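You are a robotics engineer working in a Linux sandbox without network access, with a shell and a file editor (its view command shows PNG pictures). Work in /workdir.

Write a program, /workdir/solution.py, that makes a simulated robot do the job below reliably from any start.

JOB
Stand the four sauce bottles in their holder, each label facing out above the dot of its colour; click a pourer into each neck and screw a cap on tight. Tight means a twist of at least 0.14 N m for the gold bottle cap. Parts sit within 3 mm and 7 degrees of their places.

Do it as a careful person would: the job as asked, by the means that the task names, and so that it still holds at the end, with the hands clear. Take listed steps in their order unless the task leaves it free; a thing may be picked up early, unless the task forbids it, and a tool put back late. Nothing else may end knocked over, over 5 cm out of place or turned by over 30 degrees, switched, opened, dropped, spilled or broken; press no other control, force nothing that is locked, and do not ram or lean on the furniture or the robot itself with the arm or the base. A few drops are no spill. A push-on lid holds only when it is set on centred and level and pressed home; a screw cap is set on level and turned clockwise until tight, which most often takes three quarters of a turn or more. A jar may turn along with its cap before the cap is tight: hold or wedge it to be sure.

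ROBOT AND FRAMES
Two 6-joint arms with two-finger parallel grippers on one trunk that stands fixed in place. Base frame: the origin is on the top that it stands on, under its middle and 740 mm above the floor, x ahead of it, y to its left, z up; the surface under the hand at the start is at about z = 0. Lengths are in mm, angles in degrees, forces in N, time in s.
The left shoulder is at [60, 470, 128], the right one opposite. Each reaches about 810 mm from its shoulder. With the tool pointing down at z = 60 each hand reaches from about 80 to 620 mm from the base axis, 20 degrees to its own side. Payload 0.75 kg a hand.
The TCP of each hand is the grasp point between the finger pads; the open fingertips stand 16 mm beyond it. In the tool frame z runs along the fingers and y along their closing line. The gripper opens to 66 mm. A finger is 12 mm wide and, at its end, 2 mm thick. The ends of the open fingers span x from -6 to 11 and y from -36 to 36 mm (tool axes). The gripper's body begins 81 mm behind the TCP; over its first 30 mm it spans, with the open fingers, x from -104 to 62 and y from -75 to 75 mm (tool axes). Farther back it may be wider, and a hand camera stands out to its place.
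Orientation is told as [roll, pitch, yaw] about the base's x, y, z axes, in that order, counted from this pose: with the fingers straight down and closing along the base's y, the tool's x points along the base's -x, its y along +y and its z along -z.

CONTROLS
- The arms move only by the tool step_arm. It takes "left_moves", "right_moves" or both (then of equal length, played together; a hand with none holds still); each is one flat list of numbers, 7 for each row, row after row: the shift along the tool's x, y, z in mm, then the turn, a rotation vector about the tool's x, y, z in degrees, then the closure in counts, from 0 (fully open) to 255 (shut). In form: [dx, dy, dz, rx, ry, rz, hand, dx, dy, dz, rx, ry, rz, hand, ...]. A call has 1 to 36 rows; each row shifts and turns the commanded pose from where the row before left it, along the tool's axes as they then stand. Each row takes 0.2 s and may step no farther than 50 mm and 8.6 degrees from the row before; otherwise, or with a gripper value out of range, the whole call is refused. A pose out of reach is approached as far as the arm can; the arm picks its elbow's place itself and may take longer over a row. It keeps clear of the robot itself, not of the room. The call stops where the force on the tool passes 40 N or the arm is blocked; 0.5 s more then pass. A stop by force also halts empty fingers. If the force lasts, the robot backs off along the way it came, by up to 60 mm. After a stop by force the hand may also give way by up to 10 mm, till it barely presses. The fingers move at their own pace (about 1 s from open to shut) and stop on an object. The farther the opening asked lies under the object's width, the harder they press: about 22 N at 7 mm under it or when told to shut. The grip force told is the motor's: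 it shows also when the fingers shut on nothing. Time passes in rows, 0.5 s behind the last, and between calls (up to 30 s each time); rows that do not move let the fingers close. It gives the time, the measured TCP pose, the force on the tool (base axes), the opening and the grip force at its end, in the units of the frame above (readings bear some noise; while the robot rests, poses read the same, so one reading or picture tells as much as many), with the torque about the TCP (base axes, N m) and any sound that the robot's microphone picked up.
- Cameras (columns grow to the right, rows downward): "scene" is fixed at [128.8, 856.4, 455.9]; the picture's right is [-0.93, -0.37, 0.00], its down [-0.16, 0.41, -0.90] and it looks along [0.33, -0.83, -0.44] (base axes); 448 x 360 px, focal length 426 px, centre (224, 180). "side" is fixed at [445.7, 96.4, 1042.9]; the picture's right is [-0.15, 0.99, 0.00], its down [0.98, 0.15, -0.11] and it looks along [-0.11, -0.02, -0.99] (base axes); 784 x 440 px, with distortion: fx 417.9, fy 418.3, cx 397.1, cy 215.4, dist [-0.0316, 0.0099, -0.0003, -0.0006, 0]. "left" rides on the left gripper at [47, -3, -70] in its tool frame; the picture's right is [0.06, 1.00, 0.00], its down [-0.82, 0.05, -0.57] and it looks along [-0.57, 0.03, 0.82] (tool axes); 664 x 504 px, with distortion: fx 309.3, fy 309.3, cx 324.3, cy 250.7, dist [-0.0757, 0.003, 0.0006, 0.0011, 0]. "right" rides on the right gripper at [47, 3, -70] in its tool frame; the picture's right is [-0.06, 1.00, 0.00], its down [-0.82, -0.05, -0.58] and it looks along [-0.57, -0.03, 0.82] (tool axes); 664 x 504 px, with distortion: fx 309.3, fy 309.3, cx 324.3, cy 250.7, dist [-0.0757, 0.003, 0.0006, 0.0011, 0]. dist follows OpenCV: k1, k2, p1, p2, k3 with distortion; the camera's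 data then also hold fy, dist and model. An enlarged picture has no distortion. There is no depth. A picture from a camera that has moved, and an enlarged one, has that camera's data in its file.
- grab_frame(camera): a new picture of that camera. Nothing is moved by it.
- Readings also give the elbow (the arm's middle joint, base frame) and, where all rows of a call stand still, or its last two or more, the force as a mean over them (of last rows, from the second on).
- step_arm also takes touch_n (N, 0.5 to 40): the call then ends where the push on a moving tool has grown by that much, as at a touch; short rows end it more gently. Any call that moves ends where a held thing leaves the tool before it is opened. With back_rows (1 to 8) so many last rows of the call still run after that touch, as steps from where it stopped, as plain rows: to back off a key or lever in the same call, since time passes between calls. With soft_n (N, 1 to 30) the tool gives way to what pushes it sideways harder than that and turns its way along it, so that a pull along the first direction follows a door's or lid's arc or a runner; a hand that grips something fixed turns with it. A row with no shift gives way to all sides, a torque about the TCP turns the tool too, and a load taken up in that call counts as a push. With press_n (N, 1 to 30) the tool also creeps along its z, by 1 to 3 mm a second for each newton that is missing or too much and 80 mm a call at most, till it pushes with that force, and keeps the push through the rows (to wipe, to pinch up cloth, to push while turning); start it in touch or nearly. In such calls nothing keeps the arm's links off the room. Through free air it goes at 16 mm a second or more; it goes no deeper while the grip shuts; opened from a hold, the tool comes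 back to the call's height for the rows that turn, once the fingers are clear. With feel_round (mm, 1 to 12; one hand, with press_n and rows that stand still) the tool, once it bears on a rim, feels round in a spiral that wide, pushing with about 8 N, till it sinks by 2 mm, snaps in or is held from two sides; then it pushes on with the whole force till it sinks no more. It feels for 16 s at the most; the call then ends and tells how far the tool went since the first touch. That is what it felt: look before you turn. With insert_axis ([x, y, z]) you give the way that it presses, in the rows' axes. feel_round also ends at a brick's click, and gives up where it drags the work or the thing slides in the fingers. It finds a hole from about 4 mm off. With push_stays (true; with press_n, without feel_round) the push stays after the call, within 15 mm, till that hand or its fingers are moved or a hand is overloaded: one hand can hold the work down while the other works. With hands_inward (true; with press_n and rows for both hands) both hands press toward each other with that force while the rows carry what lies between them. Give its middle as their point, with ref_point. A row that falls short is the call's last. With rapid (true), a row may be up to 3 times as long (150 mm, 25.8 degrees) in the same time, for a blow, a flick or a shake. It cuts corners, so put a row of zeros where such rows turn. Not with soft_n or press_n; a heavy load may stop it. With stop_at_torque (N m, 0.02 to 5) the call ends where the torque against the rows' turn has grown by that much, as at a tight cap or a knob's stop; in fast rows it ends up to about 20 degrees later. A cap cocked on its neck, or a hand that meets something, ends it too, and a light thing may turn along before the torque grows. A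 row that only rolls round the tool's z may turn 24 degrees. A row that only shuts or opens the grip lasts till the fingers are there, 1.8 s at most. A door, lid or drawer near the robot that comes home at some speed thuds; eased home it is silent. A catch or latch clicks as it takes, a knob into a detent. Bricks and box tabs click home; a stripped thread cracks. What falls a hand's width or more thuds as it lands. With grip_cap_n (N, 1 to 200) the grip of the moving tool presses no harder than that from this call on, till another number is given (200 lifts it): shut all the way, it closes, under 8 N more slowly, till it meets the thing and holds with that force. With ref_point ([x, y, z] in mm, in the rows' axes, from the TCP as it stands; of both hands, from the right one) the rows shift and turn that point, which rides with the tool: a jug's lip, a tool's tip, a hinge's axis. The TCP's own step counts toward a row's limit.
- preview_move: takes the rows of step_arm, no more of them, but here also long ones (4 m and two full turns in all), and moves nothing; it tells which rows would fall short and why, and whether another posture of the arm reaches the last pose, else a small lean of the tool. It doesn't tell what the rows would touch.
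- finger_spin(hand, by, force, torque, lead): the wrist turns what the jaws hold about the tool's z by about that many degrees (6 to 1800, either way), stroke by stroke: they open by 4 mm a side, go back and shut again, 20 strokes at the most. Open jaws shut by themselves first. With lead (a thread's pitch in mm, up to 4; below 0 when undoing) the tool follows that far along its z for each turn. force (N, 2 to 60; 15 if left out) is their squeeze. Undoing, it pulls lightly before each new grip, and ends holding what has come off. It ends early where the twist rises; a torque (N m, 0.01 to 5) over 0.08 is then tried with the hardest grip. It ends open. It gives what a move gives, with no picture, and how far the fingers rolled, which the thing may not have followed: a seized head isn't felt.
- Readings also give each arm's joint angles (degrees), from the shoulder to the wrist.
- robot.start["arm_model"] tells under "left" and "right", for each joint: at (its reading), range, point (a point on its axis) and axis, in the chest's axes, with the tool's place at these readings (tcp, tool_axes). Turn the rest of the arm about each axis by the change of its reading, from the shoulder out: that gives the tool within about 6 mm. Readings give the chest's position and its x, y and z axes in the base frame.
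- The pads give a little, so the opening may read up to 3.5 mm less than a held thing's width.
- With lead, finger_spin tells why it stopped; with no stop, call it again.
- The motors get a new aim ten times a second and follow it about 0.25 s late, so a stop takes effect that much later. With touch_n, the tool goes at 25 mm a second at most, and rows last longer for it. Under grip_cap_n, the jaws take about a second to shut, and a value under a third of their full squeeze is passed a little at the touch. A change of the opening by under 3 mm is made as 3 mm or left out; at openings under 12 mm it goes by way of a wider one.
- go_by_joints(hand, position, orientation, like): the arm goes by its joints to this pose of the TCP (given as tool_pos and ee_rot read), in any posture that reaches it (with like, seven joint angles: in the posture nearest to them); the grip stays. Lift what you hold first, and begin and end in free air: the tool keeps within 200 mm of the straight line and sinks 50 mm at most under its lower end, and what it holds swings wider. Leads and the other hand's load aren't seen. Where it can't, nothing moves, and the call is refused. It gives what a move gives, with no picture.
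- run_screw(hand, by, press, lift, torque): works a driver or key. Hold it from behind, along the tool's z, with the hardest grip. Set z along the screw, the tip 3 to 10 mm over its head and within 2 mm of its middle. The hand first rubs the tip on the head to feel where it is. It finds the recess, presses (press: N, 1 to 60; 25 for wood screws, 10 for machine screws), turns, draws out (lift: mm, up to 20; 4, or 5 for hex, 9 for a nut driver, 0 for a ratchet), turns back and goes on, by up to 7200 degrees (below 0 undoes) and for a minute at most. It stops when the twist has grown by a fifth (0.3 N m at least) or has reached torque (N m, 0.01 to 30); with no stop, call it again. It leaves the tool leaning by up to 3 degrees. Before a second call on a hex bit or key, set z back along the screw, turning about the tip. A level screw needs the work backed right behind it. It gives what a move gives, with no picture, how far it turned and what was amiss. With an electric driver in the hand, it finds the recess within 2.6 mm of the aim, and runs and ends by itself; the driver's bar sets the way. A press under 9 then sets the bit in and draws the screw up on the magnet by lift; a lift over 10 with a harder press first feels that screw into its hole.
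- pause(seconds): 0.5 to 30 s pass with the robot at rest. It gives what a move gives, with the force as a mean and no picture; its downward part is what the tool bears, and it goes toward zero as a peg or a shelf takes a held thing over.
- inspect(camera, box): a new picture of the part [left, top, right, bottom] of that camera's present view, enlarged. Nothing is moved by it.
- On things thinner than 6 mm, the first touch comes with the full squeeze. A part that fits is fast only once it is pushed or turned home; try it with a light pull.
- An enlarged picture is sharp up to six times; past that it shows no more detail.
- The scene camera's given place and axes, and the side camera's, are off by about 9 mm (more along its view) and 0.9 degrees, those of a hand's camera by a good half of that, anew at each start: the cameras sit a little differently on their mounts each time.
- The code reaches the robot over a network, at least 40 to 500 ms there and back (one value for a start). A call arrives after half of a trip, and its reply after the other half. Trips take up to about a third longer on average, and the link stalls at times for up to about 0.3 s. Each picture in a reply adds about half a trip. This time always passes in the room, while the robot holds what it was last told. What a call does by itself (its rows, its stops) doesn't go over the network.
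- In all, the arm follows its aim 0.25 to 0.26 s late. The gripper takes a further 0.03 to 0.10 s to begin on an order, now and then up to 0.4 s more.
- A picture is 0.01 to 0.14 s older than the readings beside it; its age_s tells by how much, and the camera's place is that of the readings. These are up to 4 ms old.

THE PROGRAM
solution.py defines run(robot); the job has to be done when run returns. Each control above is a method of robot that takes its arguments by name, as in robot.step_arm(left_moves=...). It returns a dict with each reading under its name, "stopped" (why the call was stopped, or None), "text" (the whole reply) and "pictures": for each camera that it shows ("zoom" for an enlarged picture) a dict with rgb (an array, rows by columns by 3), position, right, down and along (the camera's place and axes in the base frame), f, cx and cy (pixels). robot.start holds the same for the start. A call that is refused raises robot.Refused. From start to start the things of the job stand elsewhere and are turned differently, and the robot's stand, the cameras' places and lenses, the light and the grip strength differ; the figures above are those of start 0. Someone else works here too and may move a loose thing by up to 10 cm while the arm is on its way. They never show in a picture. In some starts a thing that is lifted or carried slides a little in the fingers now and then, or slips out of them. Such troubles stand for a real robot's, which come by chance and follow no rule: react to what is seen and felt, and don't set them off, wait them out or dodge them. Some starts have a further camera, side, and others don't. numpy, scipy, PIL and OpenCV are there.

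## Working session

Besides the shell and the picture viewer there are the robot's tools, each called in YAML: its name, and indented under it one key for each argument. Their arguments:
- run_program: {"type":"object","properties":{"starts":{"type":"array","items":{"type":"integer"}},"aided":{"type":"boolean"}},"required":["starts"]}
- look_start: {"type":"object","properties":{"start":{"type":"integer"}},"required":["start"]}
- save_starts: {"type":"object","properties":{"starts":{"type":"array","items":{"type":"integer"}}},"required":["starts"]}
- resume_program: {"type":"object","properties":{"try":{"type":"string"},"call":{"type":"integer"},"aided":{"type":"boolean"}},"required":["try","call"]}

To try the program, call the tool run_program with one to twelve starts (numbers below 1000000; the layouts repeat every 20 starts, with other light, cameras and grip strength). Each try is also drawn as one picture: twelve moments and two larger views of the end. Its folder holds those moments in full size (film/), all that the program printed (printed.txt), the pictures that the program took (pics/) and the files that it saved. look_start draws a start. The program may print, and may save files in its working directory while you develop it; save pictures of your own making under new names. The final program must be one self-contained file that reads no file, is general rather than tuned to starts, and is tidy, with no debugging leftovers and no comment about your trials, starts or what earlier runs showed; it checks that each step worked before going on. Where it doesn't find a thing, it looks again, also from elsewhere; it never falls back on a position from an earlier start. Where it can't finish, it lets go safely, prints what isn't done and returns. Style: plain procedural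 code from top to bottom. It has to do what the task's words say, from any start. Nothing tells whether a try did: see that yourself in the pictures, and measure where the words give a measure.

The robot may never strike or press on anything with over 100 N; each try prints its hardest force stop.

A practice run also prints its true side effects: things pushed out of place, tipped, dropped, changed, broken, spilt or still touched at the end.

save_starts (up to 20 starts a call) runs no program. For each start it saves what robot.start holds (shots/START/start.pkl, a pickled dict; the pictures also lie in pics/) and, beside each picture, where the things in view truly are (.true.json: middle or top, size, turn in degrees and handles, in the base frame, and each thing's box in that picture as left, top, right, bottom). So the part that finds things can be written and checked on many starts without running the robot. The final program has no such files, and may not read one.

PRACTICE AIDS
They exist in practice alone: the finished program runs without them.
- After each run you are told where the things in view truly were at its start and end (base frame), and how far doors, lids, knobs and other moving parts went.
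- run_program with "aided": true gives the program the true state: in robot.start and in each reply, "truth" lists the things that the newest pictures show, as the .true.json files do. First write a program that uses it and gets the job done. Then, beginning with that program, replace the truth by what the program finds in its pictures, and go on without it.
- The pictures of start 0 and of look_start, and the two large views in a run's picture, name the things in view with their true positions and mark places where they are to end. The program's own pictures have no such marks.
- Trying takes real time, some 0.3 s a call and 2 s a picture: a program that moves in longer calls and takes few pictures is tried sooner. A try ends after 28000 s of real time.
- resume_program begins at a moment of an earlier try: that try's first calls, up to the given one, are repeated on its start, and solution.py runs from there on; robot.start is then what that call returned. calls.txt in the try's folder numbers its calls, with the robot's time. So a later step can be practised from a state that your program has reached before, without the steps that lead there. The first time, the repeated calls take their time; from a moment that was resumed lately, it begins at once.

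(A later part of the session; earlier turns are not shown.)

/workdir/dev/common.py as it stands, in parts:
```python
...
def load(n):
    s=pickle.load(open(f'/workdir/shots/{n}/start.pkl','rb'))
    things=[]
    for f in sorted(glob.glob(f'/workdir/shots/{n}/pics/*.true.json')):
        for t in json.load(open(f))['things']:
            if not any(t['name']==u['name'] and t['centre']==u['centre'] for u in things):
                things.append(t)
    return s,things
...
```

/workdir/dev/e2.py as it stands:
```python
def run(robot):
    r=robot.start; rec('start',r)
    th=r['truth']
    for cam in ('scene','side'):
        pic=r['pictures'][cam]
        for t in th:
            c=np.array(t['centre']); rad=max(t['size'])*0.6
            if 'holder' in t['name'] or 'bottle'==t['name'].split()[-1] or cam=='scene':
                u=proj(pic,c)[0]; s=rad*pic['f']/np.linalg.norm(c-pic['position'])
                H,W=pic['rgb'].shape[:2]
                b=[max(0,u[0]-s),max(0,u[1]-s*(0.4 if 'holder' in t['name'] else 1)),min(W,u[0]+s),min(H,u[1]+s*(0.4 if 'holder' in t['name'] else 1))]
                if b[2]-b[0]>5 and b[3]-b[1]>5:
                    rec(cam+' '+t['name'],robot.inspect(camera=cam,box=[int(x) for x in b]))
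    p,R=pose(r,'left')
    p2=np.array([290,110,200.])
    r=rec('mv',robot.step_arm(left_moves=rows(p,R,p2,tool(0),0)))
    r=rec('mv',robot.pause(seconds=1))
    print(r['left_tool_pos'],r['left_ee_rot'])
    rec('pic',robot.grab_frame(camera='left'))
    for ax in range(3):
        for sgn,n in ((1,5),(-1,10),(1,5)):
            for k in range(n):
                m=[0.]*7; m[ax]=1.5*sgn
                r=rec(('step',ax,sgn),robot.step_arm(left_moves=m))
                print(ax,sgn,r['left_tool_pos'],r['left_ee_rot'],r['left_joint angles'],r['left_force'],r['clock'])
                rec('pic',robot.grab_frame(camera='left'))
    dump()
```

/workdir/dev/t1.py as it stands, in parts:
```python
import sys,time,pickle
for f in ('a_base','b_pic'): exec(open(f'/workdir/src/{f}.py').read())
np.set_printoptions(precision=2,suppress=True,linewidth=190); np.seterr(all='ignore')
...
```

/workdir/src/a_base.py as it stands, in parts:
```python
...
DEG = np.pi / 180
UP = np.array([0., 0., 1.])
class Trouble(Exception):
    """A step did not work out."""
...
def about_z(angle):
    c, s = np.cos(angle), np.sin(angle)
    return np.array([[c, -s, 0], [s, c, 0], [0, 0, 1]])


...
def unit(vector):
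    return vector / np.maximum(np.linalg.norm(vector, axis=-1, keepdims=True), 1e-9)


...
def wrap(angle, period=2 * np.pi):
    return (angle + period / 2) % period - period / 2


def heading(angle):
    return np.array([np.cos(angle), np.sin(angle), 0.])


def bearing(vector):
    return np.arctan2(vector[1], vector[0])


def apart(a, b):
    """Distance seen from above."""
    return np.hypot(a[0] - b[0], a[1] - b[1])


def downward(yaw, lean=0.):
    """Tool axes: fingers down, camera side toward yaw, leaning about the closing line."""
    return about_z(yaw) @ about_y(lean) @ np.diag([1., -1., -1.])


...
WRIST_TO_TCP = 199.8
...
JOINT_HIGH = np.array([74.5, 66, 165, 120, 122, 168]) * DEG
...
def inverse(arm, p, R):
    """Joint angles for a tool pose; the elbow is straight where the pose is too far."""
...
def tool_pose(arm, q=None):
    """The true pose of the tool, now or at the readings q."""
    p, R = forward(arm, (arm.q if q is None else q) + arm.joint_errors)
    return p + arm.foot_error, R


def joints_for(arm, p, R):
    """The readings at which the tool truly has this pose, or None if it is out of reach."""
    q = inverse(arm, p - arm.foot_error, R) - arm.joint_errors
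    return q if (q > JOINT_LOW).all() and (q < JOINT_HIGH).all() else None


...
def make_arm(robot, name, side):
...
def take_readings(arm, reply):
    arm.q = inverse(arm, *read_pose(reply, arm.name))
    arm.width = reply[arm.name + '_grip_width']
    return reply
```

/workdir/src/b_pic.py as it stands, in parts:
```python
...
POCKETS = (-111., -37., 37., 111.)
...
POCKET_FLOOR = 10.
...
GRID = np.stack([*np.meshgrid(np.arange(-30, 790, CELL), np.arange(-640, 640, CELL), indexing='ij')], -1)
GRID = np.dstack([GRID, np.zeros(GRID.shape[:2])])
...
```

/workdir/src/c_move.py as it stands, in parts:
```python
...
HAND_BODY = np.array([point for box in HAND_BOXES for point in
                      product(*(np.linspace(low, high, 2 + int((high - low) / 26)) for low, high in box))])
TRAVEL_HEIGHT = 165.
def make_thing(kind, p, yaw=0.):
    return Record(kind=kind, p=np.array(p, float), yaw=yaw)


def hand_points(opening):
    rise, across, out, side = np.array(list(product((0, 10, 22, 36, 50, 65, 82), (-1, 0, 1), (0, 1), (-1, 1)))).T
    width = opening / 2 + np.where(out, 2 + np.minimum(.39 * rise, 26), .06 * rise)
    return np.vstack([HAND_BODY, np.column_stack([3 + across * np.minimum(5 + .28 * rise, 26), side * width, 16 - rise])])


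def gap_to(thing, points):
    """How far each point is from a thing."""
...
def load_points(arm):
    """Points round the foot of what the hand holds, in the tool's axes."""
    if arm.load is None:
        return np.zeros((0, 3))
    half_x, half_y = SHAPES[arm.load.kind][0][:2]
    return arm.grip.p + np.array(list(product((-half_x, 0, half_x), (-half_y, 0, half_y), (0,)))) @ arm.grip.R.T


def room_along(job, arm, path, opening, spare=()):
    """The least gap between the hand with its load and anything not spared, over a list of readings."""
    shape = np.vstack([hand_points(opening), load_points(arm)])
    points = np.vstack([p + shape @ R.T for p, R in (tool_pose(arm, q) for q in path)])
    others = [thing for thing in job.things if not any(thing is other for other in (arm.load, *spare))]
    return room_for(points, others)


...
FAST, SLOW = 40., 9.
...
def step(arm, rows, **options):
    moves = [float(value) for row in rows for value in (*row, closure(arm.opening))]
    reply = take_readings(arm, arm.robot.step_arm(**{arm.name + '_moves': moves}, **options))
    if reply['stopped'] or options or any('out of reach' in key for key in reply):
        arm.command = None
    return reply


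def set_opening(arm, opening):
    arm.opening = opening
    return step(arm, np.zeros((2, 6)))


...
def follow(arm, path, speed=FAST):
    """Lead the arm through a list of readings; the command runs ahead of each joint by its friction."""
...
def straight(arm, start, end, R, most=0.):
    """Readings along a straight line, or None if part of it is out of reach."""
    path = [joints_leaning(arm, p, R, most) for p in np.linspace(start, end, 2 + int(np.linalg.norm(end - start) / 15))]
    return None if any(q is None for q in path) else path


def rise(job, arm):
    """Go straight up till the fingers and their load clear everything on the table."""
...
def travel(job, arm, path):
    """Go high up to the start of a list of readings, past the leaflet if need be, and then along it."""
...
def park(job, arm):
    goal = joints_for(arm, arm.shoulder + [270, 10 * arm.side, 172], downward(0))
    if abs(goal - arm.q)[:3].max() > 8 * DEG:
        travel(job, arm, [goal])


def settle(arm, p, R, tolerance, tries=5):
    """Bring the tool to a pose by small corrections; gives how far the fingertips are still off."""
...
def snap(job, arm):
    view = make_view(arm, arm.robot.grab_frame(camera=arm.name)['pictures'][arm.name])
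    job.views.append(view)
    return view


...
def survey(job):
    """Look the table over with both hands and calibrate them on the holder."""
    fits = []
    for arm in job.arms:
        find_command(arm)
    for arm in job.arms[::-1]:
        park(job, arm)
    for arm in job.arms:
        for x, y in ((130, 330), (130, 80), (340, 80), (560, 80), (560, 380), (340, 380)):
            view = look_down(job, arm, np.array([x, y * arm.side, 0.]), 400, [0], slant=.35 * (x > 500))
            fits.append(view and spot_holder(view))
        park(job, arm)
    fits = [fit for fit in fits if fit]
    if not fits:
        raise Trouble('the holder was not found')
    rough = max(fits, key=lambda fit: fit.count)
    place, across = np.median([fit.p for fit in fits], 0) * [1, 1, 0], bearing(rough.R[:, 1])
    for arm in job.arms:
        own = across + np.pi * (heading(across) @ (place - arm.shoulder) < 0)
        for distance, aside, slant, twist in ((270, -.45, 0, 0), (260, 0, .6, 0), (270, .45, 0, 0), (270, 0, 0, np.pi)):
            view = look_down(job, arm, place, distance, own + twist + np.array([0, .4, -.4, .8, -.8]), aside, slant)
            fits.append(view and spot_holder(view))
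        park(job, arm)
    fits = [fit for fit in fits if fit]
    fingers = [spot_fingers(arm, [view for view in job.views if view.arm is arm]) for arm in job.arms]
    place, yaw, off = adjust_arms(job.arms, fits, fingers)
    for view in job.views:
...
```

```bash
cd /workdir; cat > src/e_plan.py <<'E'

# ---------------------------------------------------------------- planning grips

# For each kind: the fingertips' height above its foot, its place along the tool's x, its width there,
# the opening to come down with, and how far above the grip the first and the last look are taken.
HOLDS = {'bottle': Record(height=50, ahead=3., width=43, opening=64, far=100, near=45),
         'cap': Record(height=12, ahead=1., width=33, opening=54, far=90, near=30),
         'pourer': Record(height=13.5, ahead=2.5, width=14, opening=40, far=90, near=25),
         'holder': Record(height=16, ahead=3., width=29.4, opening=48, far=130, near=30)}
ALL_ROUND = np.arange(0, 360, 15) * DEG
LEANS = np.array([0, -8, 8, -15, 15, -22, 22, -30, 30, -38, 38]) * DEG


def make_grip(kind, lean=0., quarter=0, along=0.):
    """A way to hold a thing, told as the pose of its foot in the tool's axes."""
    hold, R = HOLDS[kind], downward(quarter * np.pi / 2, lean)
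    return Record(p=[hold.ahead, 0, 11] - R.T @ [along, 0, hold.height + 5], R=R.T)


def hand_pose(grip, p, yaw):
    """Where the tool is when the thing that it holds stands at p, turned by yaw."""
    R = about_z(yaw) @ grip.R.T
    return p - R @ grip.p, R


def way_down(arm, grip, p, yaw, back=0.):
    """Readings from travelling height down to back short of a grip, or None if that is out of reach."""
    at, R = hand_pose(grip, p, yaw)
    if joints_for(arm, at, R) is None:
        return None
    end = at - R[:, 2] * back
    lowest = (end + np.vstack([hand_points(66), load_points(arm)]) @ R.T)[:, 2].min()
    return straight(arm, end + UP * max(TRAVEL_HEIGHT - lowest, 1), end, R, 28 * DEG)


def rate_grip(job, arm, kind, grip, p, yaw, spare, rise=25.):
    """What it costs to have the hand at this grip; infinite if it cannot be there."""
    at, R = hand_pose(grip, p, yaw)
    q, hold = joints_for(arm, at, R), HOLDS[kind]
    if q is None or abs(q[5]) > JOINT_HIGH[5] - 8 * DEG or joints_for(arm, at + UP * rise, R) is None:
        return np.inf
    ways = way_down(arm, grip, p, yaw), way_down(arm, grip, p, yaw, hold.far)
    if ways[0] is None or ways[1] is None:
        return np.inf
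    room = min(room_along(job, arm, ways[0], hold.opening, spare), room_along(job, arm, ways[1], 66, spare),
               (at + HAND_BODY @ R.T)[:, 2].min() - 10)
    return np.inf if room < 3 else 60 / min(room, 30) + abs(q[5]) / 2


def best_yaw(job, arm, kind, grip, p, yaws, spare, rise=25.):
    return min((rate_grip(job, arm, kind, grip, p, yaw, spare, rise), yaw) for yaw in yaws)


def ways_to_pick(job, arm, thing, lean):
    """The grips with this lean that can take a thing, cheapest first: cost, grip and the thing's yaw."""
    quarters, yaws = (range(4), [thing.yaw]) if thing.kind == 'bottle' else ([0], ALL_ROUND)
    ways = []
    for quarter in quarters:
        grip = make_grip(thing.kind, lean, quarter)
        cost, yaw = best_yaw(job, arm, thing.kind, grip, thing.p, yaws, [thing])
        if cost < np.inf:
            ways.append((cost, grip, yaw))
    return sorted(ways, key=lambda way: way[0])


def reaches(arm, p, height=160., margin=0.):
    """Whether the arm can point straight down over a place."""
    q = inverse(arm, np.r_[p[:2], height] - arm.foot_error, downward(0)) - arm.joint_errors
    out = np.r_[p[:2], height] + unit((p - arm.shoulder) * [1, 1, 0]) * margin
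    return (abs(q[0]) < JOINT_HIGH[0] - margin / apart(p, arm.shoulder)
            and joints_for(arm, out, downward(bearing(p - arm.shoulder))) is not None)


def plan_relay(job, thing, takers):
    """A way to set a thing down where one of the takers can grip it from straight above."""
    spots = GRID[::7, ::7].reshape(-1, 3)
    others = [other for other in job.things if other is not thing]
    gaps = np.min([gap_to(other, spots + UP * 10) for other in others], 0)
    keep = (gaps > 48) & (spots[:, 0] > 120) & (spots[:, 0] < 480) & (abs(spots[:, 1]) < 420)
    spots = [(spot, gap) for spot, gap in zip(spots[keep], gaps[keep])
             if apart(spot, thing.p) > 30 and any(reaches(taker, spot, 130, 12) for taker in takers)]
    for lean, arm in product(LEANS, job.arms):
        for _, grip, yaw in ways_to_pick(job, arm, thing, lean)[:2]:
            span = 575 + WRIST_TO_TCP * abs(np.sin(lean))
            near = sorted((item for item in spots if apart(item[0], arm.shoulder) < span), key=lambda item:
                          max(apart(item[0], arm.shoulder), 450) + .1 * apart(item[0], thing.p) - 2 * min(item[1], 80))
            for spot, _ in near[:12]:
                cost, new_yaw = best_yaw(job, arm, thing.kind, grip, spot, ALL_ROUND, [thing])
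                if cost < 8:
                    return arm, grip, yaw, spot, new_yaw
    raise Trouble(f'no way was found to fetch a {thing.kind}')

E
cat > dev/spy.py <<'E'

import pickle, time, traceback, base64
T0 = time.time()
np.set_printoptions(precision=2, suppress=True, linewidth=200)
class Spy:
    def __init__(s, robot, first=0):
        s.r = robot; s.start = robot.start; s.Refused = robot.Refused; s.n = first; s.calls = []; s.truth = robot.start.get('truth'); s.job = None
    def __getattr__(s, name):
        def f(**kw):
            r = getattr(s.r, name)(**kw); s.n += 1
            if r.get('pictures'): s.truth = r.get('truth')
            st = {a.name: (None if a.command is None else a.command.copy(), a.sag.copy()) for a in s.job.arms} if s.job else None
            s.calls.append((s.n, name, kw, {k: v for k, v in r.items() if k not in ('pictures', 'scene', 'side', 'left', 'right')}, st))
            return r
        return f
SPY = []
def note(*a):
    def fmt(x):
        if isinstance(x, (float, np.floating)): return '%.2f' % x
        if isinstance(x, (list, tuple)): return '[' + ' '.join(fmt(y) for y in x) + ']'
        return str(x)
    open('say.txt', 'a').write('%d ' % (SPY[0].n if SPY else 0) + ' '.join(fmt(x) for x in a) + '\n')
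def brief(reply):
    keep = [l for l in reply['text'].split('\n') if not any(l.startswith(k) for k in ('left_', 'right_', 'chest', 'clock', 'truth', 'left joints', 'right joints'))]
    return ' | '.join(keep)[:600]
def state_of(job):
    robots = [a.robot for a in job.arms]; views = job.views
    for a in job.arms: a.robot = None
    job.views = []
    s = pickle.dumps(job)
    for a, r in zip(job.arms, robots): a.robot = r
    job.views = views
    return s
def checkpoint(job, tag):
    SPY[0].pause(seconds=.5)
    open('ck_%d.pkl' % SPY[0].n, 'wb').write(state_of(job)); note('CHECKPOINT', tag)
def dump(job):
    pickle.dump(SPY[0].calls, open('calls.pkl', 'wb')); open('ck_end.pkl', 'wb').write(state_of(job))
    note('real', time.time() - T0, 'cpu', time.process_time())
def begin(robot):
    first = globals().get('RESUME_AT', 0)
    spy = Spy(robot, first); SPY.append(spy)
    if first:
        job = pickle.loads(base64.b64decode(RESUME_STATE))
        for a in job.arms: a.robot = spy; take_readings(a, spy.start)
    else:
        job = Record(arms=[make_arm(spy, 'left', 1), make_arm(spy, 'right', -1)], views=[], things=[make_thing('post', (0, 0, 0))])
    spy.job = job
    return job
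E
cat > dev/build.py <<'E'
import sys,base64
# build.py file... [--ck runs/x/ck_N.pkl]
a=sys.argv[1:];ck=None
if '--ck' in a: i=a.index('--ck');ck=a[i+1];a=a[:i]+a[i+2:]
s=''.join(open('/workdir/'+f).read() for f in a)
if ck: s+='\nRESUME_AT=%s\nRESUME_STATE=%r\n'%(ck.split('_')[-1][:-4],base64.b64encode(open(ck,'rb').read()))
compile(s,'solution.py','exec');open('/workdir/solution.py','w').write(s)
E
cat > dev/aid.py <<'E'

KINDS = {'holder': 'holder', 'sauce bottle': 'bottle', 'pourer': 'pourer', 'cap': 'cap', 'leaflet': 'leaflet'}
def true_things(job, truth):
    out = []
    for t in truth or []:
        kind = [v for k, v in KINDS.items() if t['name'].endswith(k)]
        if not kind: continue
        th = make_thing(kind[0], np.r_[t['centre'][:2], t['foot_top_z'][0]] + job.shift, t['yaw'] * DEG); th.name = t['name']; th.tilt = t['tilt']
        if th.kind == 'leaflet': th.yaw += np.pi / 2; th.p -= heading(th.yaw) * 96
        out.append(th)
    return out
def find_all(job):
    T = [t for c in SPY[0].calls for t in c[3].get('truth') or []] + SPY[0].start['truth']
    h = [t for t in T if t['name'].endswith('holder')][0]
    job.shift = job.holder.p - np.r_[h['centre'][:2], 0]
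    job.holder.yaw += np.pi * (abs(wrap(job.holder.yaw - h['yaw'] * DEG)) > 1.5)
    for th in true_things(job, T):
        if not any(o.kind == th.kind and apart(o.p, th.p) < 15 for o in job.things): job.things.append(th)
def refind(job, arm, thing):
    snap(job, arm)
    c = [t for t in true_things(job, SPY[0].truth) if t.kind == thing.kind and apart(t.p, thing.p) < 25]
    if not c: note('lost', thing.kind); return False
    t = min(c, key=lambda t: apart(t.p, thing.p)); thing.p = t.p
    if thing.kind in ('bottle', 'holder'): thing.yaw = t.yaw
    return True
def measure_load(job, arm):
    snap(job, arm); p, R = tool_pose(arm); th = arm.load
    c = [t for t in true_things(job, SPY[0].truth) if t.kind == th.kind]
    t = min(c, key=lambda t: np.linalg.norm(t.p - p - R @ arm.grip.p))
    new = R.T @ (t.p - p); note('in hand', new, 'was', arm.grip.p, 'tilt', t.tilt, 'yaw', t.yaw / DEG, bearing((R @ arm.grip.R)[:, 0]) / DEG, 'width', arm.width)
    arm.grip.p = new
E
cat > dev/e5.py <<'E'

def pick(job, arm, thing, grip, yaw):
    hold = HOLDS[thing.kind]
    def pose(back):
        at, R = hand_pose(grip, thing.p, thing.yaw if thing.kind in ('bottle', 'holder') else yaw)
        return at - R[:, 2] * back, R
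    arm.opening = 66.
    travel(job, arm, way_down(arm, grip, thing.p, yaw, hold.far))
    refind(job, arm, thing)
    follow(arm, straight(arm, tool_pose(arm)[0], *pose(hold.near), 28 * DEG), FAST / 2)
    refind(job, arm, thing)
    arm.opening = hold.opening
    follow(arm, straight(arm, tool_pose(arm)[0], *pose(8), 28 * DEG), SLOW)
    note('before settle', tool_pose(arm)[0] - pose(8)[0])
    follow(arm, straight(arm, tool_pose(arm)[0], *pose(0), 28 * DEG), SLOW)
    note('at grip', tool_pose(arm)[0] - pose(0)[0])
    note('settled', settle(arm, *pose(0), 1.))
    r = set_opening(arm, 0); r = set_opening(arm, 0)
    note('closed', thing.kind, arm.width, r[arm.name + '_grasp_force'], brief(r))
    arm.load, arm.grip = thing, Record(p=grip.p.copy(), R=grip.R.copy())

def hover(job, arm, p, yaw, height):
    travel(job, arm, way_down(arm, arm.grip, p, yaw, height))

def lower(arm, p, yaw, speed=SLOW):
    at, R = hand_pose(arm.grip, p, yaw)
    r = follow(arm, straight(arm, tool_pose(arm)[0], at, R, 28 * DEG), speed)
    note('lowered', tool_pose(arm)[0] - at, r[arm.name + '_force'], brief(r))
    return at, R

def release(job, arm, opening):
    p, R = tool_pose(arm); th = arm.load
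    th.p, th.yaw = p + R @ arm.grip.p, bearing((R @ arm.grip.R)[:, 0]); arm.load = None
    r = set_opening(arm, opening); note('released', th.p, brief(r))

def named(job, word):
    return [t for t in job.things if word in getattr(t, 'name', '')]

def slot(job, k):
    return job.holder.p + heading(job.holder.yaw) * POCKETS[k] + UP * POCKET_FLOOR

def put_bottle(job, arm, bottle, k):
    _, grip, yaw = [w for w in ways_to_pick(job, arm, bottle, 0) if rate_grip(job, arm, 'bottle', w[1], slot(job, k), job.holder.yaw, [bottle]) < 99][0]
    pick(job, arm, bottle, grip, yaw)
    hover(job, arm, slot(job, k), job.holder.yaw, 70); measure_load(job, arm); refind(job, arm, job.holder)
    note('settled', settle(arm, *lower(arm, slot(job, k) + UP * 32, job.holder.yaw), .6)); measure_load(job, arm)
    lower(arm, slot(job, k) + UP * 12, job.holder.yaw); lower(arm, slot(job, k) - UP, job.holder.yaw)
    release(job, arm, 58); rise(job, arm); refind(job, arm, bottle); note('bottle at', bottle.p - slot(job, k), (bottle.yaw - job.holder.yaw) / DEG)

def fetch(job, arm, kind, target):
    thing = min((t for t in job.things if t.kind == kind and t.p[2] < 20), key=lambda t: apart(t.p, arm.shoulder))
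    _, grip, yaw = ways_to_pick(job, arm, thing, 0)[0]
    pick(job, arm, thing, grip, yaw)
    spare = [t for t in job.things if apart(t.p, target) < 20]
    yaw = best_yaw(job, arm, kind, grip, target, ALL_ROUND, spare, 5)[1]
    hover(job, arm, target, yaw, 45); measure_load(job, arm)
    return yaw

def run(robot):
    job = begin(robot); left, right = job.arms
    try:
        survey(job); find_all(job); note('shift', job.shift, len(job.things)); checkpoint(job, 'surveyed')
        put_bottle(job, left, named(job, 'blueberry')[0], 3)
        put_bottle(job, left, named(job, 'raspberry')[0], 1)
        b = named(job, 'raspberry')[0]
        yaw = fetch(job, left, 'pourer', b.p + UP * 104)
        note('settled', settle(left, *lower(left, b.p + UP * 109, yaw), .5)); measure_load(job, left); job.yaw = yaw
        checkpoint(job, 'pourer above neck')
        r = step(left, np.zeros((10, 6)), press_n=20, feel_round=3); note('pressed', brief(r), tool_pose(left)[0], r['left_force']); measure_load(job, left)
        release(job, left, 40); rise(job, left); snap(job, left); note([t for t in SPY[0].truth if 'pourer' in t['name']])
        park(job, left)
        yaw = fetch(job, right, 'cap', b.p + UP * 104)
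        note('settled', settle(right, *lower(right, b.p + UP * 122, yaw), .5)); measure_load(job, right); job.yaw = yaw
        checkpoint(job, 'cap above neck')
        r = step(right, np.zeros((10, 6)), press_n=6); note('pressed', brief(r), tool_pose(right)[0], r['right_force']); measure_load(job, right)
        r = take_readings(right, right.robot.finger_spin(hand='right', by=720, force=20, torque=.2, lead=3)); right.command = None
        note('spun', brief(r), tool_pose(right)[0], right.width); measure_load(job, right)
        release(job, right, 54); rise(job, right); snap(job, right)
    except Exception:
        note(traceback.format_exc()); print(traceback.format_exc())
    dump(job)
E
python3 dev/build.py src/a_base.py src/b_pic.py src/c_move.py src/e_plan.py dev/spy.py dev/aid.py dev/e5.py
```

```text
(no output)
```

run_program:
  starts: [13]
  aided: true

```text
start 13: the program ran to its end; ended at 2 s after 2 calls; force stops 0; side effects: none; picture: runs/007_start13/film.png
truly, at the start (base frame, mm): oak bottle holder middle [273.0, 7.0, 16.0], turned 19.0 degrees; chocolate sauce bottle middle [542.0, -233.0, 52.0], turned 23.0 degrees; raspberry sauce bottle middle [425.0, 401.0, 52.0], turned 46.0 degrees; lemon sauce bottle middle [302.0, -131.0, 52.0], turned -92.0 degrees; blueberry sauce bottle middle [337.0, 219.0, 52.0], turned 26.0 degrees; white pourer middle [471.0, 204.0, 12.0], turned -178.0 degrees; white pourer middle [359.0, 339.0, 12.0], turned 67.0 degrees; white pourer middle [186.0, 404.0, 12.0], turned -9.0 degrees; white pourer middle [496.0, 480.0, 12.0], turned 79.0 degrees; gold bottle cap middle [455.0, -295.0, 16.0], turned 48.0 degrees; gold bottle cap middle [305.0, -213.0, 16.0], turned -49.0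 degrees; gold bottle cap middle [389.0, -275.0, 16.0], turned 130.0 degrees; gold bottle cap middle [493.0, -161.0, 16.0], turned 11.0 degrees; bottling leaflet middle [618.0, 153.0, 133.0], turned -90.0 degrees
truly, at the end (base frame, mm): oak bottle holder middle [273.0, 7.0, 16.0], turned 19.0 degrees; chocolate sauce bottle middle [542.0, -233.0, 52.0], turned 23.0 degrees; raspberry sauce bottle middle [425.0, 401.0, 52.0], turned 46.0 degrees; lemon sauce bottle middle [302.0, -131.0, 52.0], turned -92.0 degrees; blueberry sauce bottle middle [337.0, 219.0, 52.0], turned 26.0 degrees; white pourer middle [471.0, 204.0, 12.0], turned -178.0 degrees; white pourer middle [359.0, 339.0, 12.0], turned 67.0 degrees; white pourer middle [186.0, 404.0, 12.0], turned -9.0 degrees; white pourer middle [496.0, 480.0, 12.0], turned 79.0 degrees; gold bottle cap middle [455.0, -295.0, 16.0], turned 48.0 degrees; gold bottle cap middle [305.0, -213.0, 16.0], turned -49.0 degrees; gold bottle cap middle [389.0, -275.0, 16.0], turned 130.0 degrees; gold bottle cap middle [493.0, -161.0, 16.0], turned 11.0 degrees; bottling leaflet middle [618.0, 153.0, 133.0], turned -90.0 degrees
Traceback (most recent call last):
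  File "solution.py", line 903, in run
    survey(job); find_all(job); note('shift', job.shift, len(job.things)); checkpoint(job, 'surveyed')
    ~~~~~~^^^^^
  File "solution.py", line 644, in survey
    park(job, arm)
    ~~~~^^^^^^^^^^
  File "solution.py", line 584, in park
    if abs(goal - arm.q)[:3].max() > 8 * DEG:
           ~~~~~^~~~~~~
TypeError: unsupported operand type(s) for -: 'NoneType' and 'float'
```

```bash
cd /workdir; python3 - <<'E'
s=open('src/c_move.py').read()
s=s.replace("172], downward(0))","172], downward(np.pi))").replace("400, [0], slant","400, [np.pi], slant").replace("(heading(across) @ (place - arm.shoulder) < 0)","(heading(across) @ (place - arm.shoulder) > 0)")
open('src/c_move.py','w').write(s)
s=open('src/e_plan.py').read()
s=s.replace("downward(bearing(p - arm.shoulder))","downward(bearing(arm.shoulder - p))")
open('src/e_plan.py','w').write(s)
E
python3 dev/build.py src/a_base.py src/b_pic.py src/c_move.py src/e_plan.py dev/spy.py dev/aid.py dev/e5.py
```

```text
(no output)
```

run_program:
  starts: [13]
  aided: true

```text
start 13: the program ran to its end; ended at 409 s after 166 calls; force stops 0; side effects: none; picture: runs/008_start13/film.png
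truly, at the start (base frame, mm): oak bottle holder middle [273.0, 7.0, 16.0], turned 19.0 degrees; chocolate sauce bottle middle [542.0, -233.0, 52.0], turned 23.0 degrees; raspberry sauce bottle middle [425.0, 401.0, 52.0], turned 46.0 degrees; lemon sauce bottle middle [302.0, -131.0, 52.0], turned -92.0 degrees; blueberry sauce bottle middle [337.0, 219.0, 52.0], turned 26.0 degrees; white pourer middle [471.0, 204.0, 12.0], turned -178.0 degrees; white pourer middle [359.0, 339.0, 12.0], turned 67.0 degrees; white pourer middle [186.0, 404.0, 12.0], turned -9.0 degrees; white pourer middle [496.0, 480.0, 12.0], turned 79.0 degrees; gold bottle cap middle [455.0, -295.0, 16.0], turned 48.0 degrees; gold bottle cap middle [305.0, -213.0, 16.0], turned -49.0 degrees; gold bottle cap middle [389.0, -275.0, 16.0], turned 130.0 degrees; gold bottle cap middle [493.0, -161.0, 16.0], turned 11.0 degrees; bottling leaflet middle [618.0, 153.0, 133.0], turned -90.0 degrees
truly, at the end (base frame, mm): oak bottle holder middle [273.0, 7.0, 16.0], turned 19.0 degrees; chocolate sauce bottle middle [542.0, -233.0, 52.0], turned 23.0 degrees; raspberry sauce bottle middle [238.0, -4.0, 62.0], turned 18.0 degrees; lemon sauce bottle middle [302.0, -131.0, 52.0], turned -92.0 degrees; blueberry sauce bottle middle [378.0, 44.0, 62.0], turned 19.0 degrees; white pourer middle [471.0, 204.0, 12.0], turned -178.0 degrees; white pourer middle [359.0, 339.0, 12.0], turned 67.0 degrees; white pourer middle [238.0, -5.0, 117.0], turned -56.0 degrees; white pourer middle [496.0, 480.0, 12.0], turned 79.0 degrees; gold bottle cap middle [455.0, -295.0, 16.0], turned 48.0 degrees; gold bottle cap middle [238.0, -5.0, 125.0], turned 145.0 degrees; gold bottle cap middle [389.0, -275.0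, 16.0], turned 130.0 degrees; gold bottle cap middle [493.0, -161.0, 16.0], turned 11.0 degrees; bottling leaflet middle [618.0, 153.0, 133.0], turned -90.0 degrees
```

```bash
cd /workdir; cat runs/008_start13/say.txt
```

```text
48 survey [276.07   7.6    0.  ] 19.06 [0.14 0.17 0.18 0.21 0.31 0.15 0.12 0.14 0.12 0.16 0.29 0.14 0.14] [l l r r r l l l l r r r r] [1.00 1.00]
48 shift [3.07 0.6  0.  ] 15
49 CHECKPOINT surveyed
54 before settle [-0.26  0.87 -0.39]
55 at grip [ 1.31 -0.67 -0.83]
60 settled [-2.24 -1.52  2.78]
62 closed bottle 42.50 33.20 
65 in hand [ 5.72  0.08 69.71] was [ 3.  0. 66.] tilt 0 yaw 19.00 19.37 width 42.50
67 lowered [-2.81 -3.31 -6.66] [3.00 -3.30 3.40] 
72 settled [0.74 1.95 1.58]
73 in hand [ 4.44 -0.02 70.3 ] was [ 5.72  0.08 69.71] tilt 0 yaw 19.00 19.32 width 42.50
74 lowered [-0.16 -1.87  6.01] [7.20 -8.70 12.10] 
75 lowered [0.14 0.22 0.1 ] [5.50 -9.40 10.60] 
76 released [381.48  43.78   9.08] 
78 bottle at [0.05 0.86 0.  ] 0.00
83 before settle [-0.35  0.78 -0.3 ]
84 at grip [-0.44  1.43 -0.2 ]
89 settled [ 0.53 -1.63 -0.3 ]
91 closed bottle 42.50 33.00 
94 in hand [ 2.89 -0.51 64.46] was [ 3.  0. 66.] tilt 0 yaw 20.00 19.62 width 42.50
96 lowered [ 0.9  -0.11 -1.13] [-0.90 2.10 1.60] 
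101 settled [ 2.27 -2.58  4.14]
102 in hand [ 3.94  0.18 64.54] was [ 2.89 -0.51 64.46] tilt 1 yaw 19.00 18.67 width 42.50
103 lowered [-1.01  0.    5.92] [3.80 -5.50 11.90] 
104 lowered [0.18 1.51 0.37] [3.30 -10.00 16.80] 
105 released [241.5   -2.84   9.38] 
107 bottle at [-0.02  0.05  0.  ] 0.00
112 before settle [-1.06 -1.21  0.68]
113 at grip [1.66 1.41 1.54]
114 settled [-0.26 -0.14  0.41]
116 closed pourer 12.00 32.60 
119 in hand [ 2.84 -0.26 27.45] was [ 2.5  0.  29.5] tilt 0 yaw -55.00 105.10 width 12.00
120 lowered [  2.47  -2.21 -12.28] [3.20 -12.90 15.60] 
125 settled [0.17 2.88 0.8 ]
126 in hand [ 1.96 -0.69 28.27] was [ 2.84 -0.26 27.45] tilt 0 yaw -55.00 105.43 width 12.00
127 CHECKPOINT pourer above neck
128 pressed the left tool went since the first touch: [1.7, -6.2, -8.3] | heard: snap | stopped in row 10 (left hand): it sank and bears again, or is held from two sides; the commanded pose is now the measured one [243.21 -10.04 132.94] [1.20 -4.90 1.70]
129 in hand [ 3.55 -0.59 27.86] was [ 1.96 -0.69 28.27] tilt 3 yaw -57.00 105.19 width 12.00
130 released [242.07  -7.4  105.  ] 
133 [{'name': 'white pourer', 'centre': [471.0, 204.0, 12.0], 'size': [26.0, 26.0, 23.0], 'yaw': -178.0, 'tilt': 0, 'foot_top_z': [0.0, 23.0]} {'name': 'white pourer', 'centre': [359.0, 339.0, 12.0], 'size': [26.0, 26.0, 23.0], 'yaw': 67.0, 'tilt': 0, 'foot_top_z': [0.0, 23.0]} {'name': 'white pourer', 'centre': [238.0, -5.0, 117.0], 'size': [26.0, 26.0, 23.0], 'yaw': -57.0, 'tilt': 0, 'foot_top_z': [105.0, 128.0]} {'name': 'white pourer', 'centre': [496.0, 480.0, 12.0], 'size': [26.0, 26.0, 23.0], 'yaw': 79.0, 'tilt': 0, 'foot_top_z': [0.0, 23.0]}]
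139 before settle [-1.05  2.95 -0.19]
140 at grip [ 1.34 -1.5   1.14]
145 settled [-4.19  0.15 -3.32]
147 closed cap 30.90 32.80 
150 in hand [-0.19  1.32 24.67] was [ 1.  0. 28.] tilt 1 yaw -48.00 -120.28 width 30.90
151 lowered [  0.75   4.92 -10.82] [1.90 2.00 4.50] 
156 settled [ 0.88 -0.86  1.28]
157 in hand [-0.1   1.18 24.94] was [-0.19  1.32 24.67] tilt 1 yaw -48.00 -120.22 width 30.90
158 CHECKPOINT cap above neck
159 pressed  [241.98  -3.99 136.73] [5.30 12.70 3.50]
160 in hand [-0.03  0.33 25.74] was [-0.1   1.18 24.94] tilt 2 yaw -47.00 -120.09 width 30.90
161 spun fingers rolled: 170.0 | strokes: 5 [242.13  -3.42 120.45] 66.00
162 in hand [-1.56 -0.76 11.4 ] was [-0.03  0.33 25.74] tilt 0 yaw 145.00 71.99 width 66.00
163 released [241.07  -4.4  109.  ] 
166 real 366.81 cpu 15.06
```

```bash
cd /workdir; python3 - <<'E'
import pickle
C=pickle.load(open('runs/008_start13/calls.pkl','rb'))
for c in C:
    if c[0] in (161,): print(c[2],c[3]['text'].split('truth')[0]); print([k for k in c[3]])
    if c[0] in (128,): print([k for k in c[3]][-8:], c[3]['stopped'])
E
head -c 1500 runs/008_start13/calls.txt | cut -c1-90; ls runs/008_start13; ls -l --time-style=full-iso runs/008_start13/pics | awk '{print $7,$9}' | grep png | sed -n '1~4p' | tr '\n' ' '
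```

```text
['right_elbow', "left joints allow a turn about the tool's z of", 'the left tool went since the first touch', 'chest position', 'chest axes', 'heard', 'stopped in row 10 (left hand)', 'truth'] stopped in row 10 (left hand): it sank and bears again, or is held from two sides; the commanded pose is now the measured one
{'hand': 'right', 'by': 720, 'force': 20, 'torque': 0.2, 'lead': 3} clock: 402.7
left_tool_pos: [317.7, 478.5, 305.0]
left_ee_rot: [-0.5, -0.7, 2.5]
left_force: [0.6, 0.7, -0.1]
left_mean force: [0.46, 0.12, 0.23]
left_ft_torque: [0.0, -0.03, -0.07]
left_grip_width: 40.0
left_grasp_force: 0.1
left_joint angles: [-2.3, -17.9, 0.0, 93.8, 0.5, 103.4, 0.3]
left_elbow: [25.0, 469.1, 431.9]
right_tool_pos: [240.1, -8.5, 121.9]
right_ee_rot: [-1.2, 0.5, -105.8]
right_force: [-2.1, -5.8, 0.4]
right_mean force: [-2.17, -5.01, 0.33]
right_ft_torque: [0.28, -0.21, 0.21]
right_grip_width: 66.0
right_grasp_force: 0.1
right_joint angles: [68.2, 28.8, 0.0, 68.9, 1.3, 81.9, 173.8]
right_elbow: [133.0, -287.1, 361.9]
chest position: [-0.0, -0.2, 128.0]
chest axes: [[1.0, 0.0, 0.0], [0.0, 1.0, 0.0], [0.0, 0.0, 1.0]]
fingers rolled: 170.0
strokes: 5
['stopped', 'text', 'clock', 'left_tool_pos', 'left_ee_rot', 'left_force', 'left_mean force', 'left_ft_torque', 'left_grip_width', 'left_grasp_force', 'left_joint angles', 'left_elbow', 'right_tool_pos', 'right_ee_rot', 'right_force', 'right_mean force', 'right_ft_torque', 'right_grip_width', 'right_grasp_force', 'right_joint angles', 'right_elbow', 'chest position', 'chest axes', 'fingers rolled', 'strokes', 'truth']
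1 1.0 s go_by_joints
2 2.2 s go_by_joints
3 5.0 s step_arm
4 8.6 s step_arm
5 11.2 s step_arm
6 11.6 s grab_frame
7 15.2 s step_arm
8 15.6 s grab_frame
9 18.8 s step_arm
10 19.3 s grab_frame
11 22.1 s step_arm
12 22.6 s grab_frame
13 25.8 s step_arm
14 26.3 s grab_frame
15 28.8 s step_arm
16 29.4 s grab_frame
17 31.9 s step_arm
18 34.4 s step_arm
19 34.9 s grab_frame
20 38.3 s step_arm
21 38.8 s grab_frame
22 41.8 s step_arm
23 42.3 s grab_frame
24 45.2 s step_arm
25 45.7 s grab_frame
26 48.9 s step_arm
27 49.5 s grab_frame
28 52.0 s step_arm
29 52.5 s grab_frame
30 55.1 s step_arm
31 59.5 s step_arm
32 59.9 s grab_frame
33 63.4 s step_arm
34 63.9 s grab_frame
35 67.4 s step_arm
36 67.9 s grab_frame
37 75.1 s step_arm
38 75.6 s grab_frame
39 83.4 s step_arm
40 88.0 s step_arm
41 88.4 s grab_frame
42 91.2 s step_arm
43 91.7 s grab_frame
44 95.4 s step_arm
45 95.8 s grab_frame
46 103.8 s step_arm
47 104.3 s grab_frame
48 109.1 s step_arm
49 112.9 s pause
50 116.1 s step_arm
51 116.6 s grab_frame
52 119.0 s step_arm
53 119.6 s grab_frame
54 122.3 s step_arm
55 124.3 s step_arm
56 126.1 s step_arm
57 127.9 s step_arm
58 129.7 s step_arm
59 131.5 s step_arm
60 133.3 s step_arm
61 135.6 s step_arm
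62 137.0 s step_arm
63 140.2 s step_arm
64 143.0 s step_arm
65 143.7 s grab_frame
66 144.4 s grab_frame
67 147.4 s step_arm
68 149.6 s step_arm
69 151.6 s step_arm
70 153.4 s step_arm
71 155.2 s step_arm
72 156.9 s step_arm
73 157.4 s grab_frame
74 160.2 s step_arm
75 162.3 s step_arm
76 
calls.pkl
calls.txt
ck_127.pkl
ck_158.pkl
ck_49.pkl
ck_end.pkl
film
film.png
pics
printed.txt
say.txt
solution.py
00:00:00.000000000 000_left.png 00:00:00.000000000 007_left.png 00:00:00.000000000 017_left.png 00:00:00.000000000 029_right.png 00:00:00.000000000 040_left.png 00:00:00.000000000 052_right.png 00:00:00.000000000 065_left.png 00:00:00.000000000 092_left.png 00:00:00.000000000 117_left.png 00:00:00.000000000 135_left.png 00:00:00.000000000 158_left.png 00:00:00.000000000 181_right.png 00:00:00.000000000 199_right.png 
```

View /workdir/runs/008_start13/film.png

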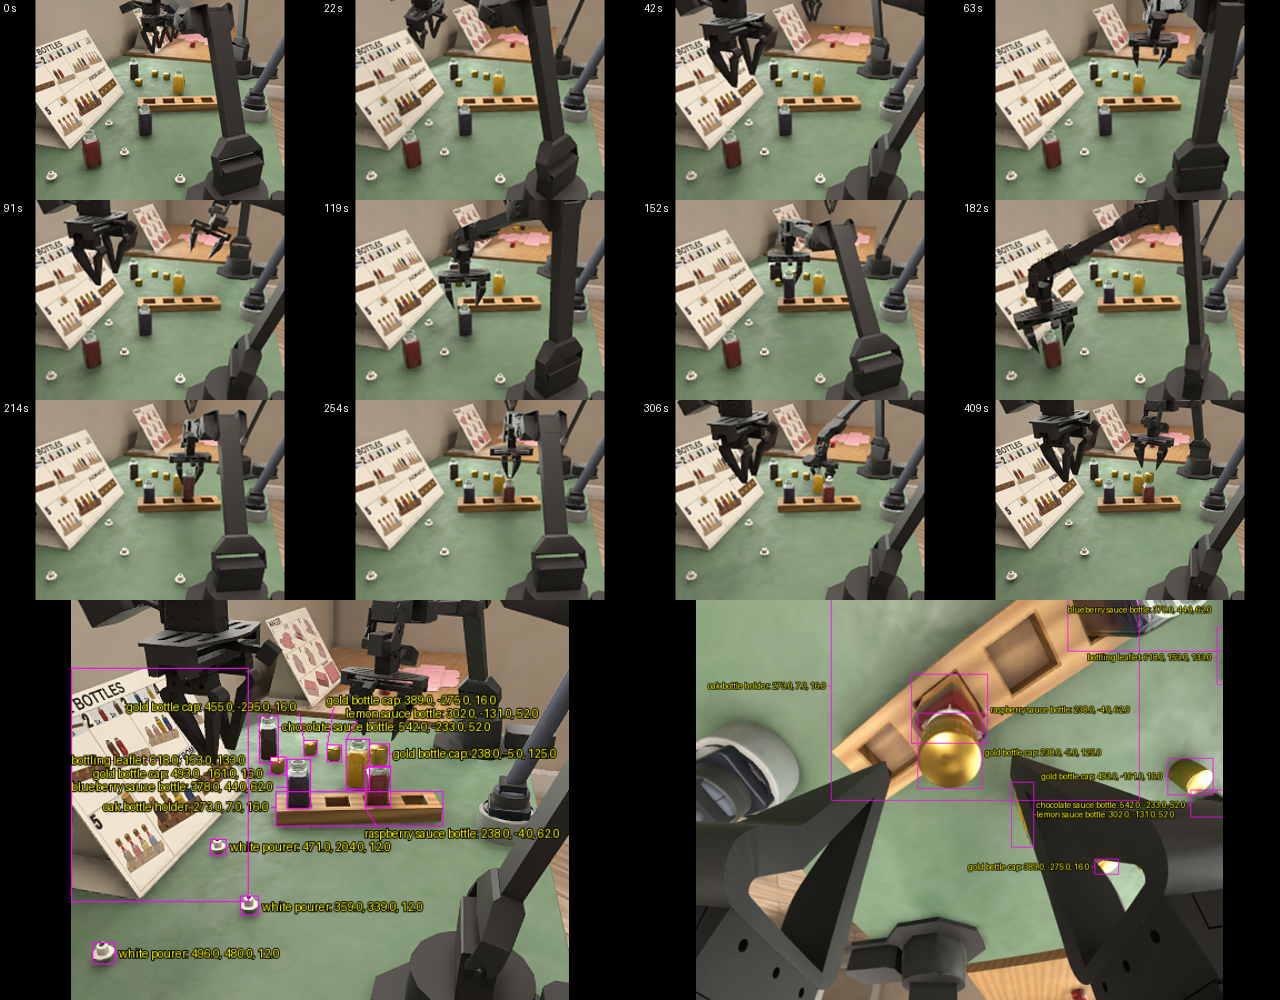

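```bash
cd /workdir; sed -n '158,163p' runs/008_start13/calls.txt; python3 - <<'E'
s=open('dev/e5.py').read()
s=s[:s.index('def run(robot)')]
open('dev/ops0.py','w').write(s)
E
cat > dev/e6.py <<'E'
def run(robot):
    job = begin(robot); left, right = job.arms; arm = right
    try:
        b = named(job, 'raspberry')[0]
        lower(arm, b.p + UP * 135, job.yaw)
        q = arm.q.copy(); q[5] = -165 * DEG; follow(arm, [q]); yaw = bearing((tool_pose(arm)[1] @ arm.grip.R)[:, 0])
        measure_load(job, arm)
        lower(arm, b.p + UP * 122, yaw); lower(arm, b.p + UP * 108, yaw)
        r = step(arm, np.zeros((10, 6)), press_n=5); note('pressed', brief(r), tool_pose(arm)[0], r['right_force']); measure_load(job, arm)
        for k in range(7):
            r = step(arm, [[0, 0, 0, 0, 0, 12]] * 4, press_n=4)
            note('roll', arm.q[5] / DEG, tool_pose(arm)[0], r['right_ft_torque'], r['right_force'], brief(r), r['clock'])
            if k % 2 == 0: measure_load(job, arm)
        for k in range(2):
            set_opening(arm, 44)
            r = step(arm, [[0, 0, 0, 0, 0, -24]] * 14); note('back', arm.q[5] / DEG, tool_pose(arm)[0], r['right_ft_torque'], r['clock'])
            set_opening(arm, 0); note(arm.width)
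            r = step(arm, [[0, 0, 0, 0, 0, 12]] * 27, press_n=4, stop_at_torque=.2)
            note('roll', arm.q[5] / DEG, tool_pose(arm)[0], r['right_ft_torque'], r['right_force'], brief(r), r['clock']); measure_load(job, arm)
            if r['stopped']: break
        release(job, arm, 54); rise(job, arm)
        pic = SPY[0].start
        SPY[0].inspect(camera='scene', box=[230, 110, 330, 200])
    except Exception:
        note(traceback.format_exc()); print(traceback.format_exc())
    dump(job)
E
python3 dev/build.py src/a_base.py src/b_pic.py src/c_move.py src/e_plan.py dev/spy.py dev/aid.py dev/ops0.py dev/e6.py --ck runs/008_start13/ck_158.pkl
```

```text
158 330.4 s pause
159 333.4 s step_arm
160 333.9 s grab_frame
161 402.7 s finger_spin
162 403.1 s grab_frame
163 404.9 s step_arm
```

resume_program:
  try: "008_start13"
  call: 158
  aided: true

```text
start 13: the program ran to its end; ended at 396 s after 32 calls; force stops 0; side effects: none; picture: runs/009_start13/film.png
truly, at the start (base frame, mm): oak bottle holder middle [273.0, 7.0, 16.0], turned 19.0 degrees; chocolate sauce bottle middle [542.0, -233.0, 52.0], turned 23.0 degrees; raspberry sauce bottle middle [425.0, 401.0, 52.0], turned 46.0 degrees; lemon sauce bottle middle [302.0, -131.0, 52.0], turned -92.0 degrees; blueberry sauce bottle middle [337.0, 219.0, 52.0], turned 26.0 degrees; white pourer middle [471.0, 204.0, 12.0], turned -178.0 degrees; white pourer middle [359.0, 339.0, 12.0], turned 67.0 degrees; white pourer middle [186.0, 404.0, 12.0], turned -9.0 degrees; white pourer middle [496.0, 480.0, 12.0], turned 79.0 degrees; gold bottle cap middle [455.0, -295.0, 16.0], turned 48.0 degrees; gold bottle cap middle [305.0, -213.0, 16.0], turned -49.0 degrees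; gold bottle cap middle [389.0, -275.0, 16.0], turned 130.0 degrees; gold bottle cap middle [493.0, -161.0, 16.0], turned 11.0 degrees; bottling leaflet middle [618.0, 153.0, 133.0], turned -90.0 degrees
truly, at the end (base frame, mm): oak bottle holder middle [272.0, 8.0, 16.0], turned 18.0 degrees; chocolate sauce bottle middle [542.0, -233.0, 52.0], turned 23.0 degrees; raspberry sauce bottle middle [236.0, -3.0, 62.0], turned 18.0 degrees; lemon sauce bottle middle [302.0, -131.0, 52.0], turned -92.0 degrees; blueberry sauce bottle middle [378.0, 44.0, 62.0], turned 18.0 degrees; white pourer middle [471.0, 204.0, 12.0], turned -178.0 degrees; white pourer middle [359.0, 339.0, 12.0], turned 67.0 degrees; white pourer middle [236.0, -3.0, 117.0], turned -111.0 degrees; white pourer middle [496.0, 480.0, 12.0], turned 79.0 degrees; gold bottle cap middle [455.0, -295.0, 16.0], turned 48.0 degrees; gold bottle cap middle [236.0, -3.0, 119.0], turned -133.0 degrees; gold bottle cap middle [389.0, -275.0, 16.0], turned 130.0 degrees; gold bottle cap middle [493.0, -161.0, 16.0], turned 11.0 degrees; bottling leaflet middle [618.0, 153.0, 133.0], turned -90.0 degrees
```

```bash
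cd /workdir; cat runs/009*/say.txt
```

```text
159 lowered [-1.33  1.96  0.88] [-6.60 -17.40 -5.80] 
161 in hand [-0.02 -1.01 25.38] was [-0.1   1.18 24.94] tilt 0 yaw 124.00 51.18 width 30.90
162 lowered [ 2.38 -1.07 -3.51] [7.10 18.60 3.70] 
163 lowered [-1.88  2.01 -0.39] [3.00 4.20 5.20] 
164 pressed  [239.88  -2.7  140.48] [4.10 9.20 19.60]
165 in hand [ 0.03 -1.17 24.5 ] was [-0.02 -1.01 25.38] tilt 0 yaw 124.00 50.77 width 30.90
166 roll -117.88 [241.79  -2.9  141.7 ] [0.25 -0.30 0.04] [-2.40 -10.90 3.30]  348.70
167 in hand [-0.89  0.02 24.7 ] was [ 0.03 -1.17 24.5 ] tilt 1 yaw 76.00 3.56 width 30.90
168 roll -69.85 [242.31  -4.8  141.68] [-0.05 0.01 0.09] [-1.50 -10.10 6.00]  351.10
169 roll -22.02 [242.82  -5.42 141.56] [0.11 -0.24 0.10] [-0.40 -9.60 4.00]  352.80
170 in hand [-0.59  0.87 25.57] was [-0.89  0.02 24.7 ] tilt 2 yaw -19.00 -92.52 width 30.90
171 roll 26.35 [239.79  -3.32 140.76] [-0.27 0.01 0.06] [0.10 -0.40 9.80]  355.30
172 roll 74.38 [239.58  -3.03 133.9 ] [-0.59 0.26 0.06] [5.80 9.50 12.60]  357.10
173 in hand [ 0.46  0.35 24.9 ] was [-0.59  0.87 25.57] tilt 1 yaw -115.00 171.39 width 30.90
174 roll 122.40 [239.87  -2.82 133.42] [-0.43 0.29 0.05] [5.00 9.40 15.20]  359.50
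175 roll 170.60 [240.78  -3.23 133.03] [0.00 0.04 0.03] [-0.60 -2.70 2.90]  361.20
176 in hand [ 0.34 -0.81 25.03] was [ 0.46  0.35 24.9 ] tilt 0 yaw 148.00 75.09 width 30.90
178 back -164.95 [237.46  -3.04 128.75] [0.02 -0.09 -0.01] 367.40
179 31.50
180 roll 158.18 [241.18  -4.65 125.23] [0.42 -0.39 0.04] [-3.40 -13.40 -0.10]  375.50
181 in hand [ 1.99 -1.19 20.25] was [ 0.34 -0.81 25.03] tilt 0 yaw -173.00 87.44 width 31.40
183 back -174.55 [235.74  -3.55 121.96] [-0.24 0.20 0.00] 381.40
184 31.70
185 roll 148.13 [240.15  -4.74 118.25] [-0.51 0.14 0.04] [5.00 4.70 15.00]  389.40
186 in hand [ 3.35 -0.7  15.27] was [ 1.99 -1.19 20.25] tilt 0 yaw -133.00 97.77 width 31.40
187 released [239.07  -1.4  103.  ] 
190 real 380.90 cpu 1.16
```

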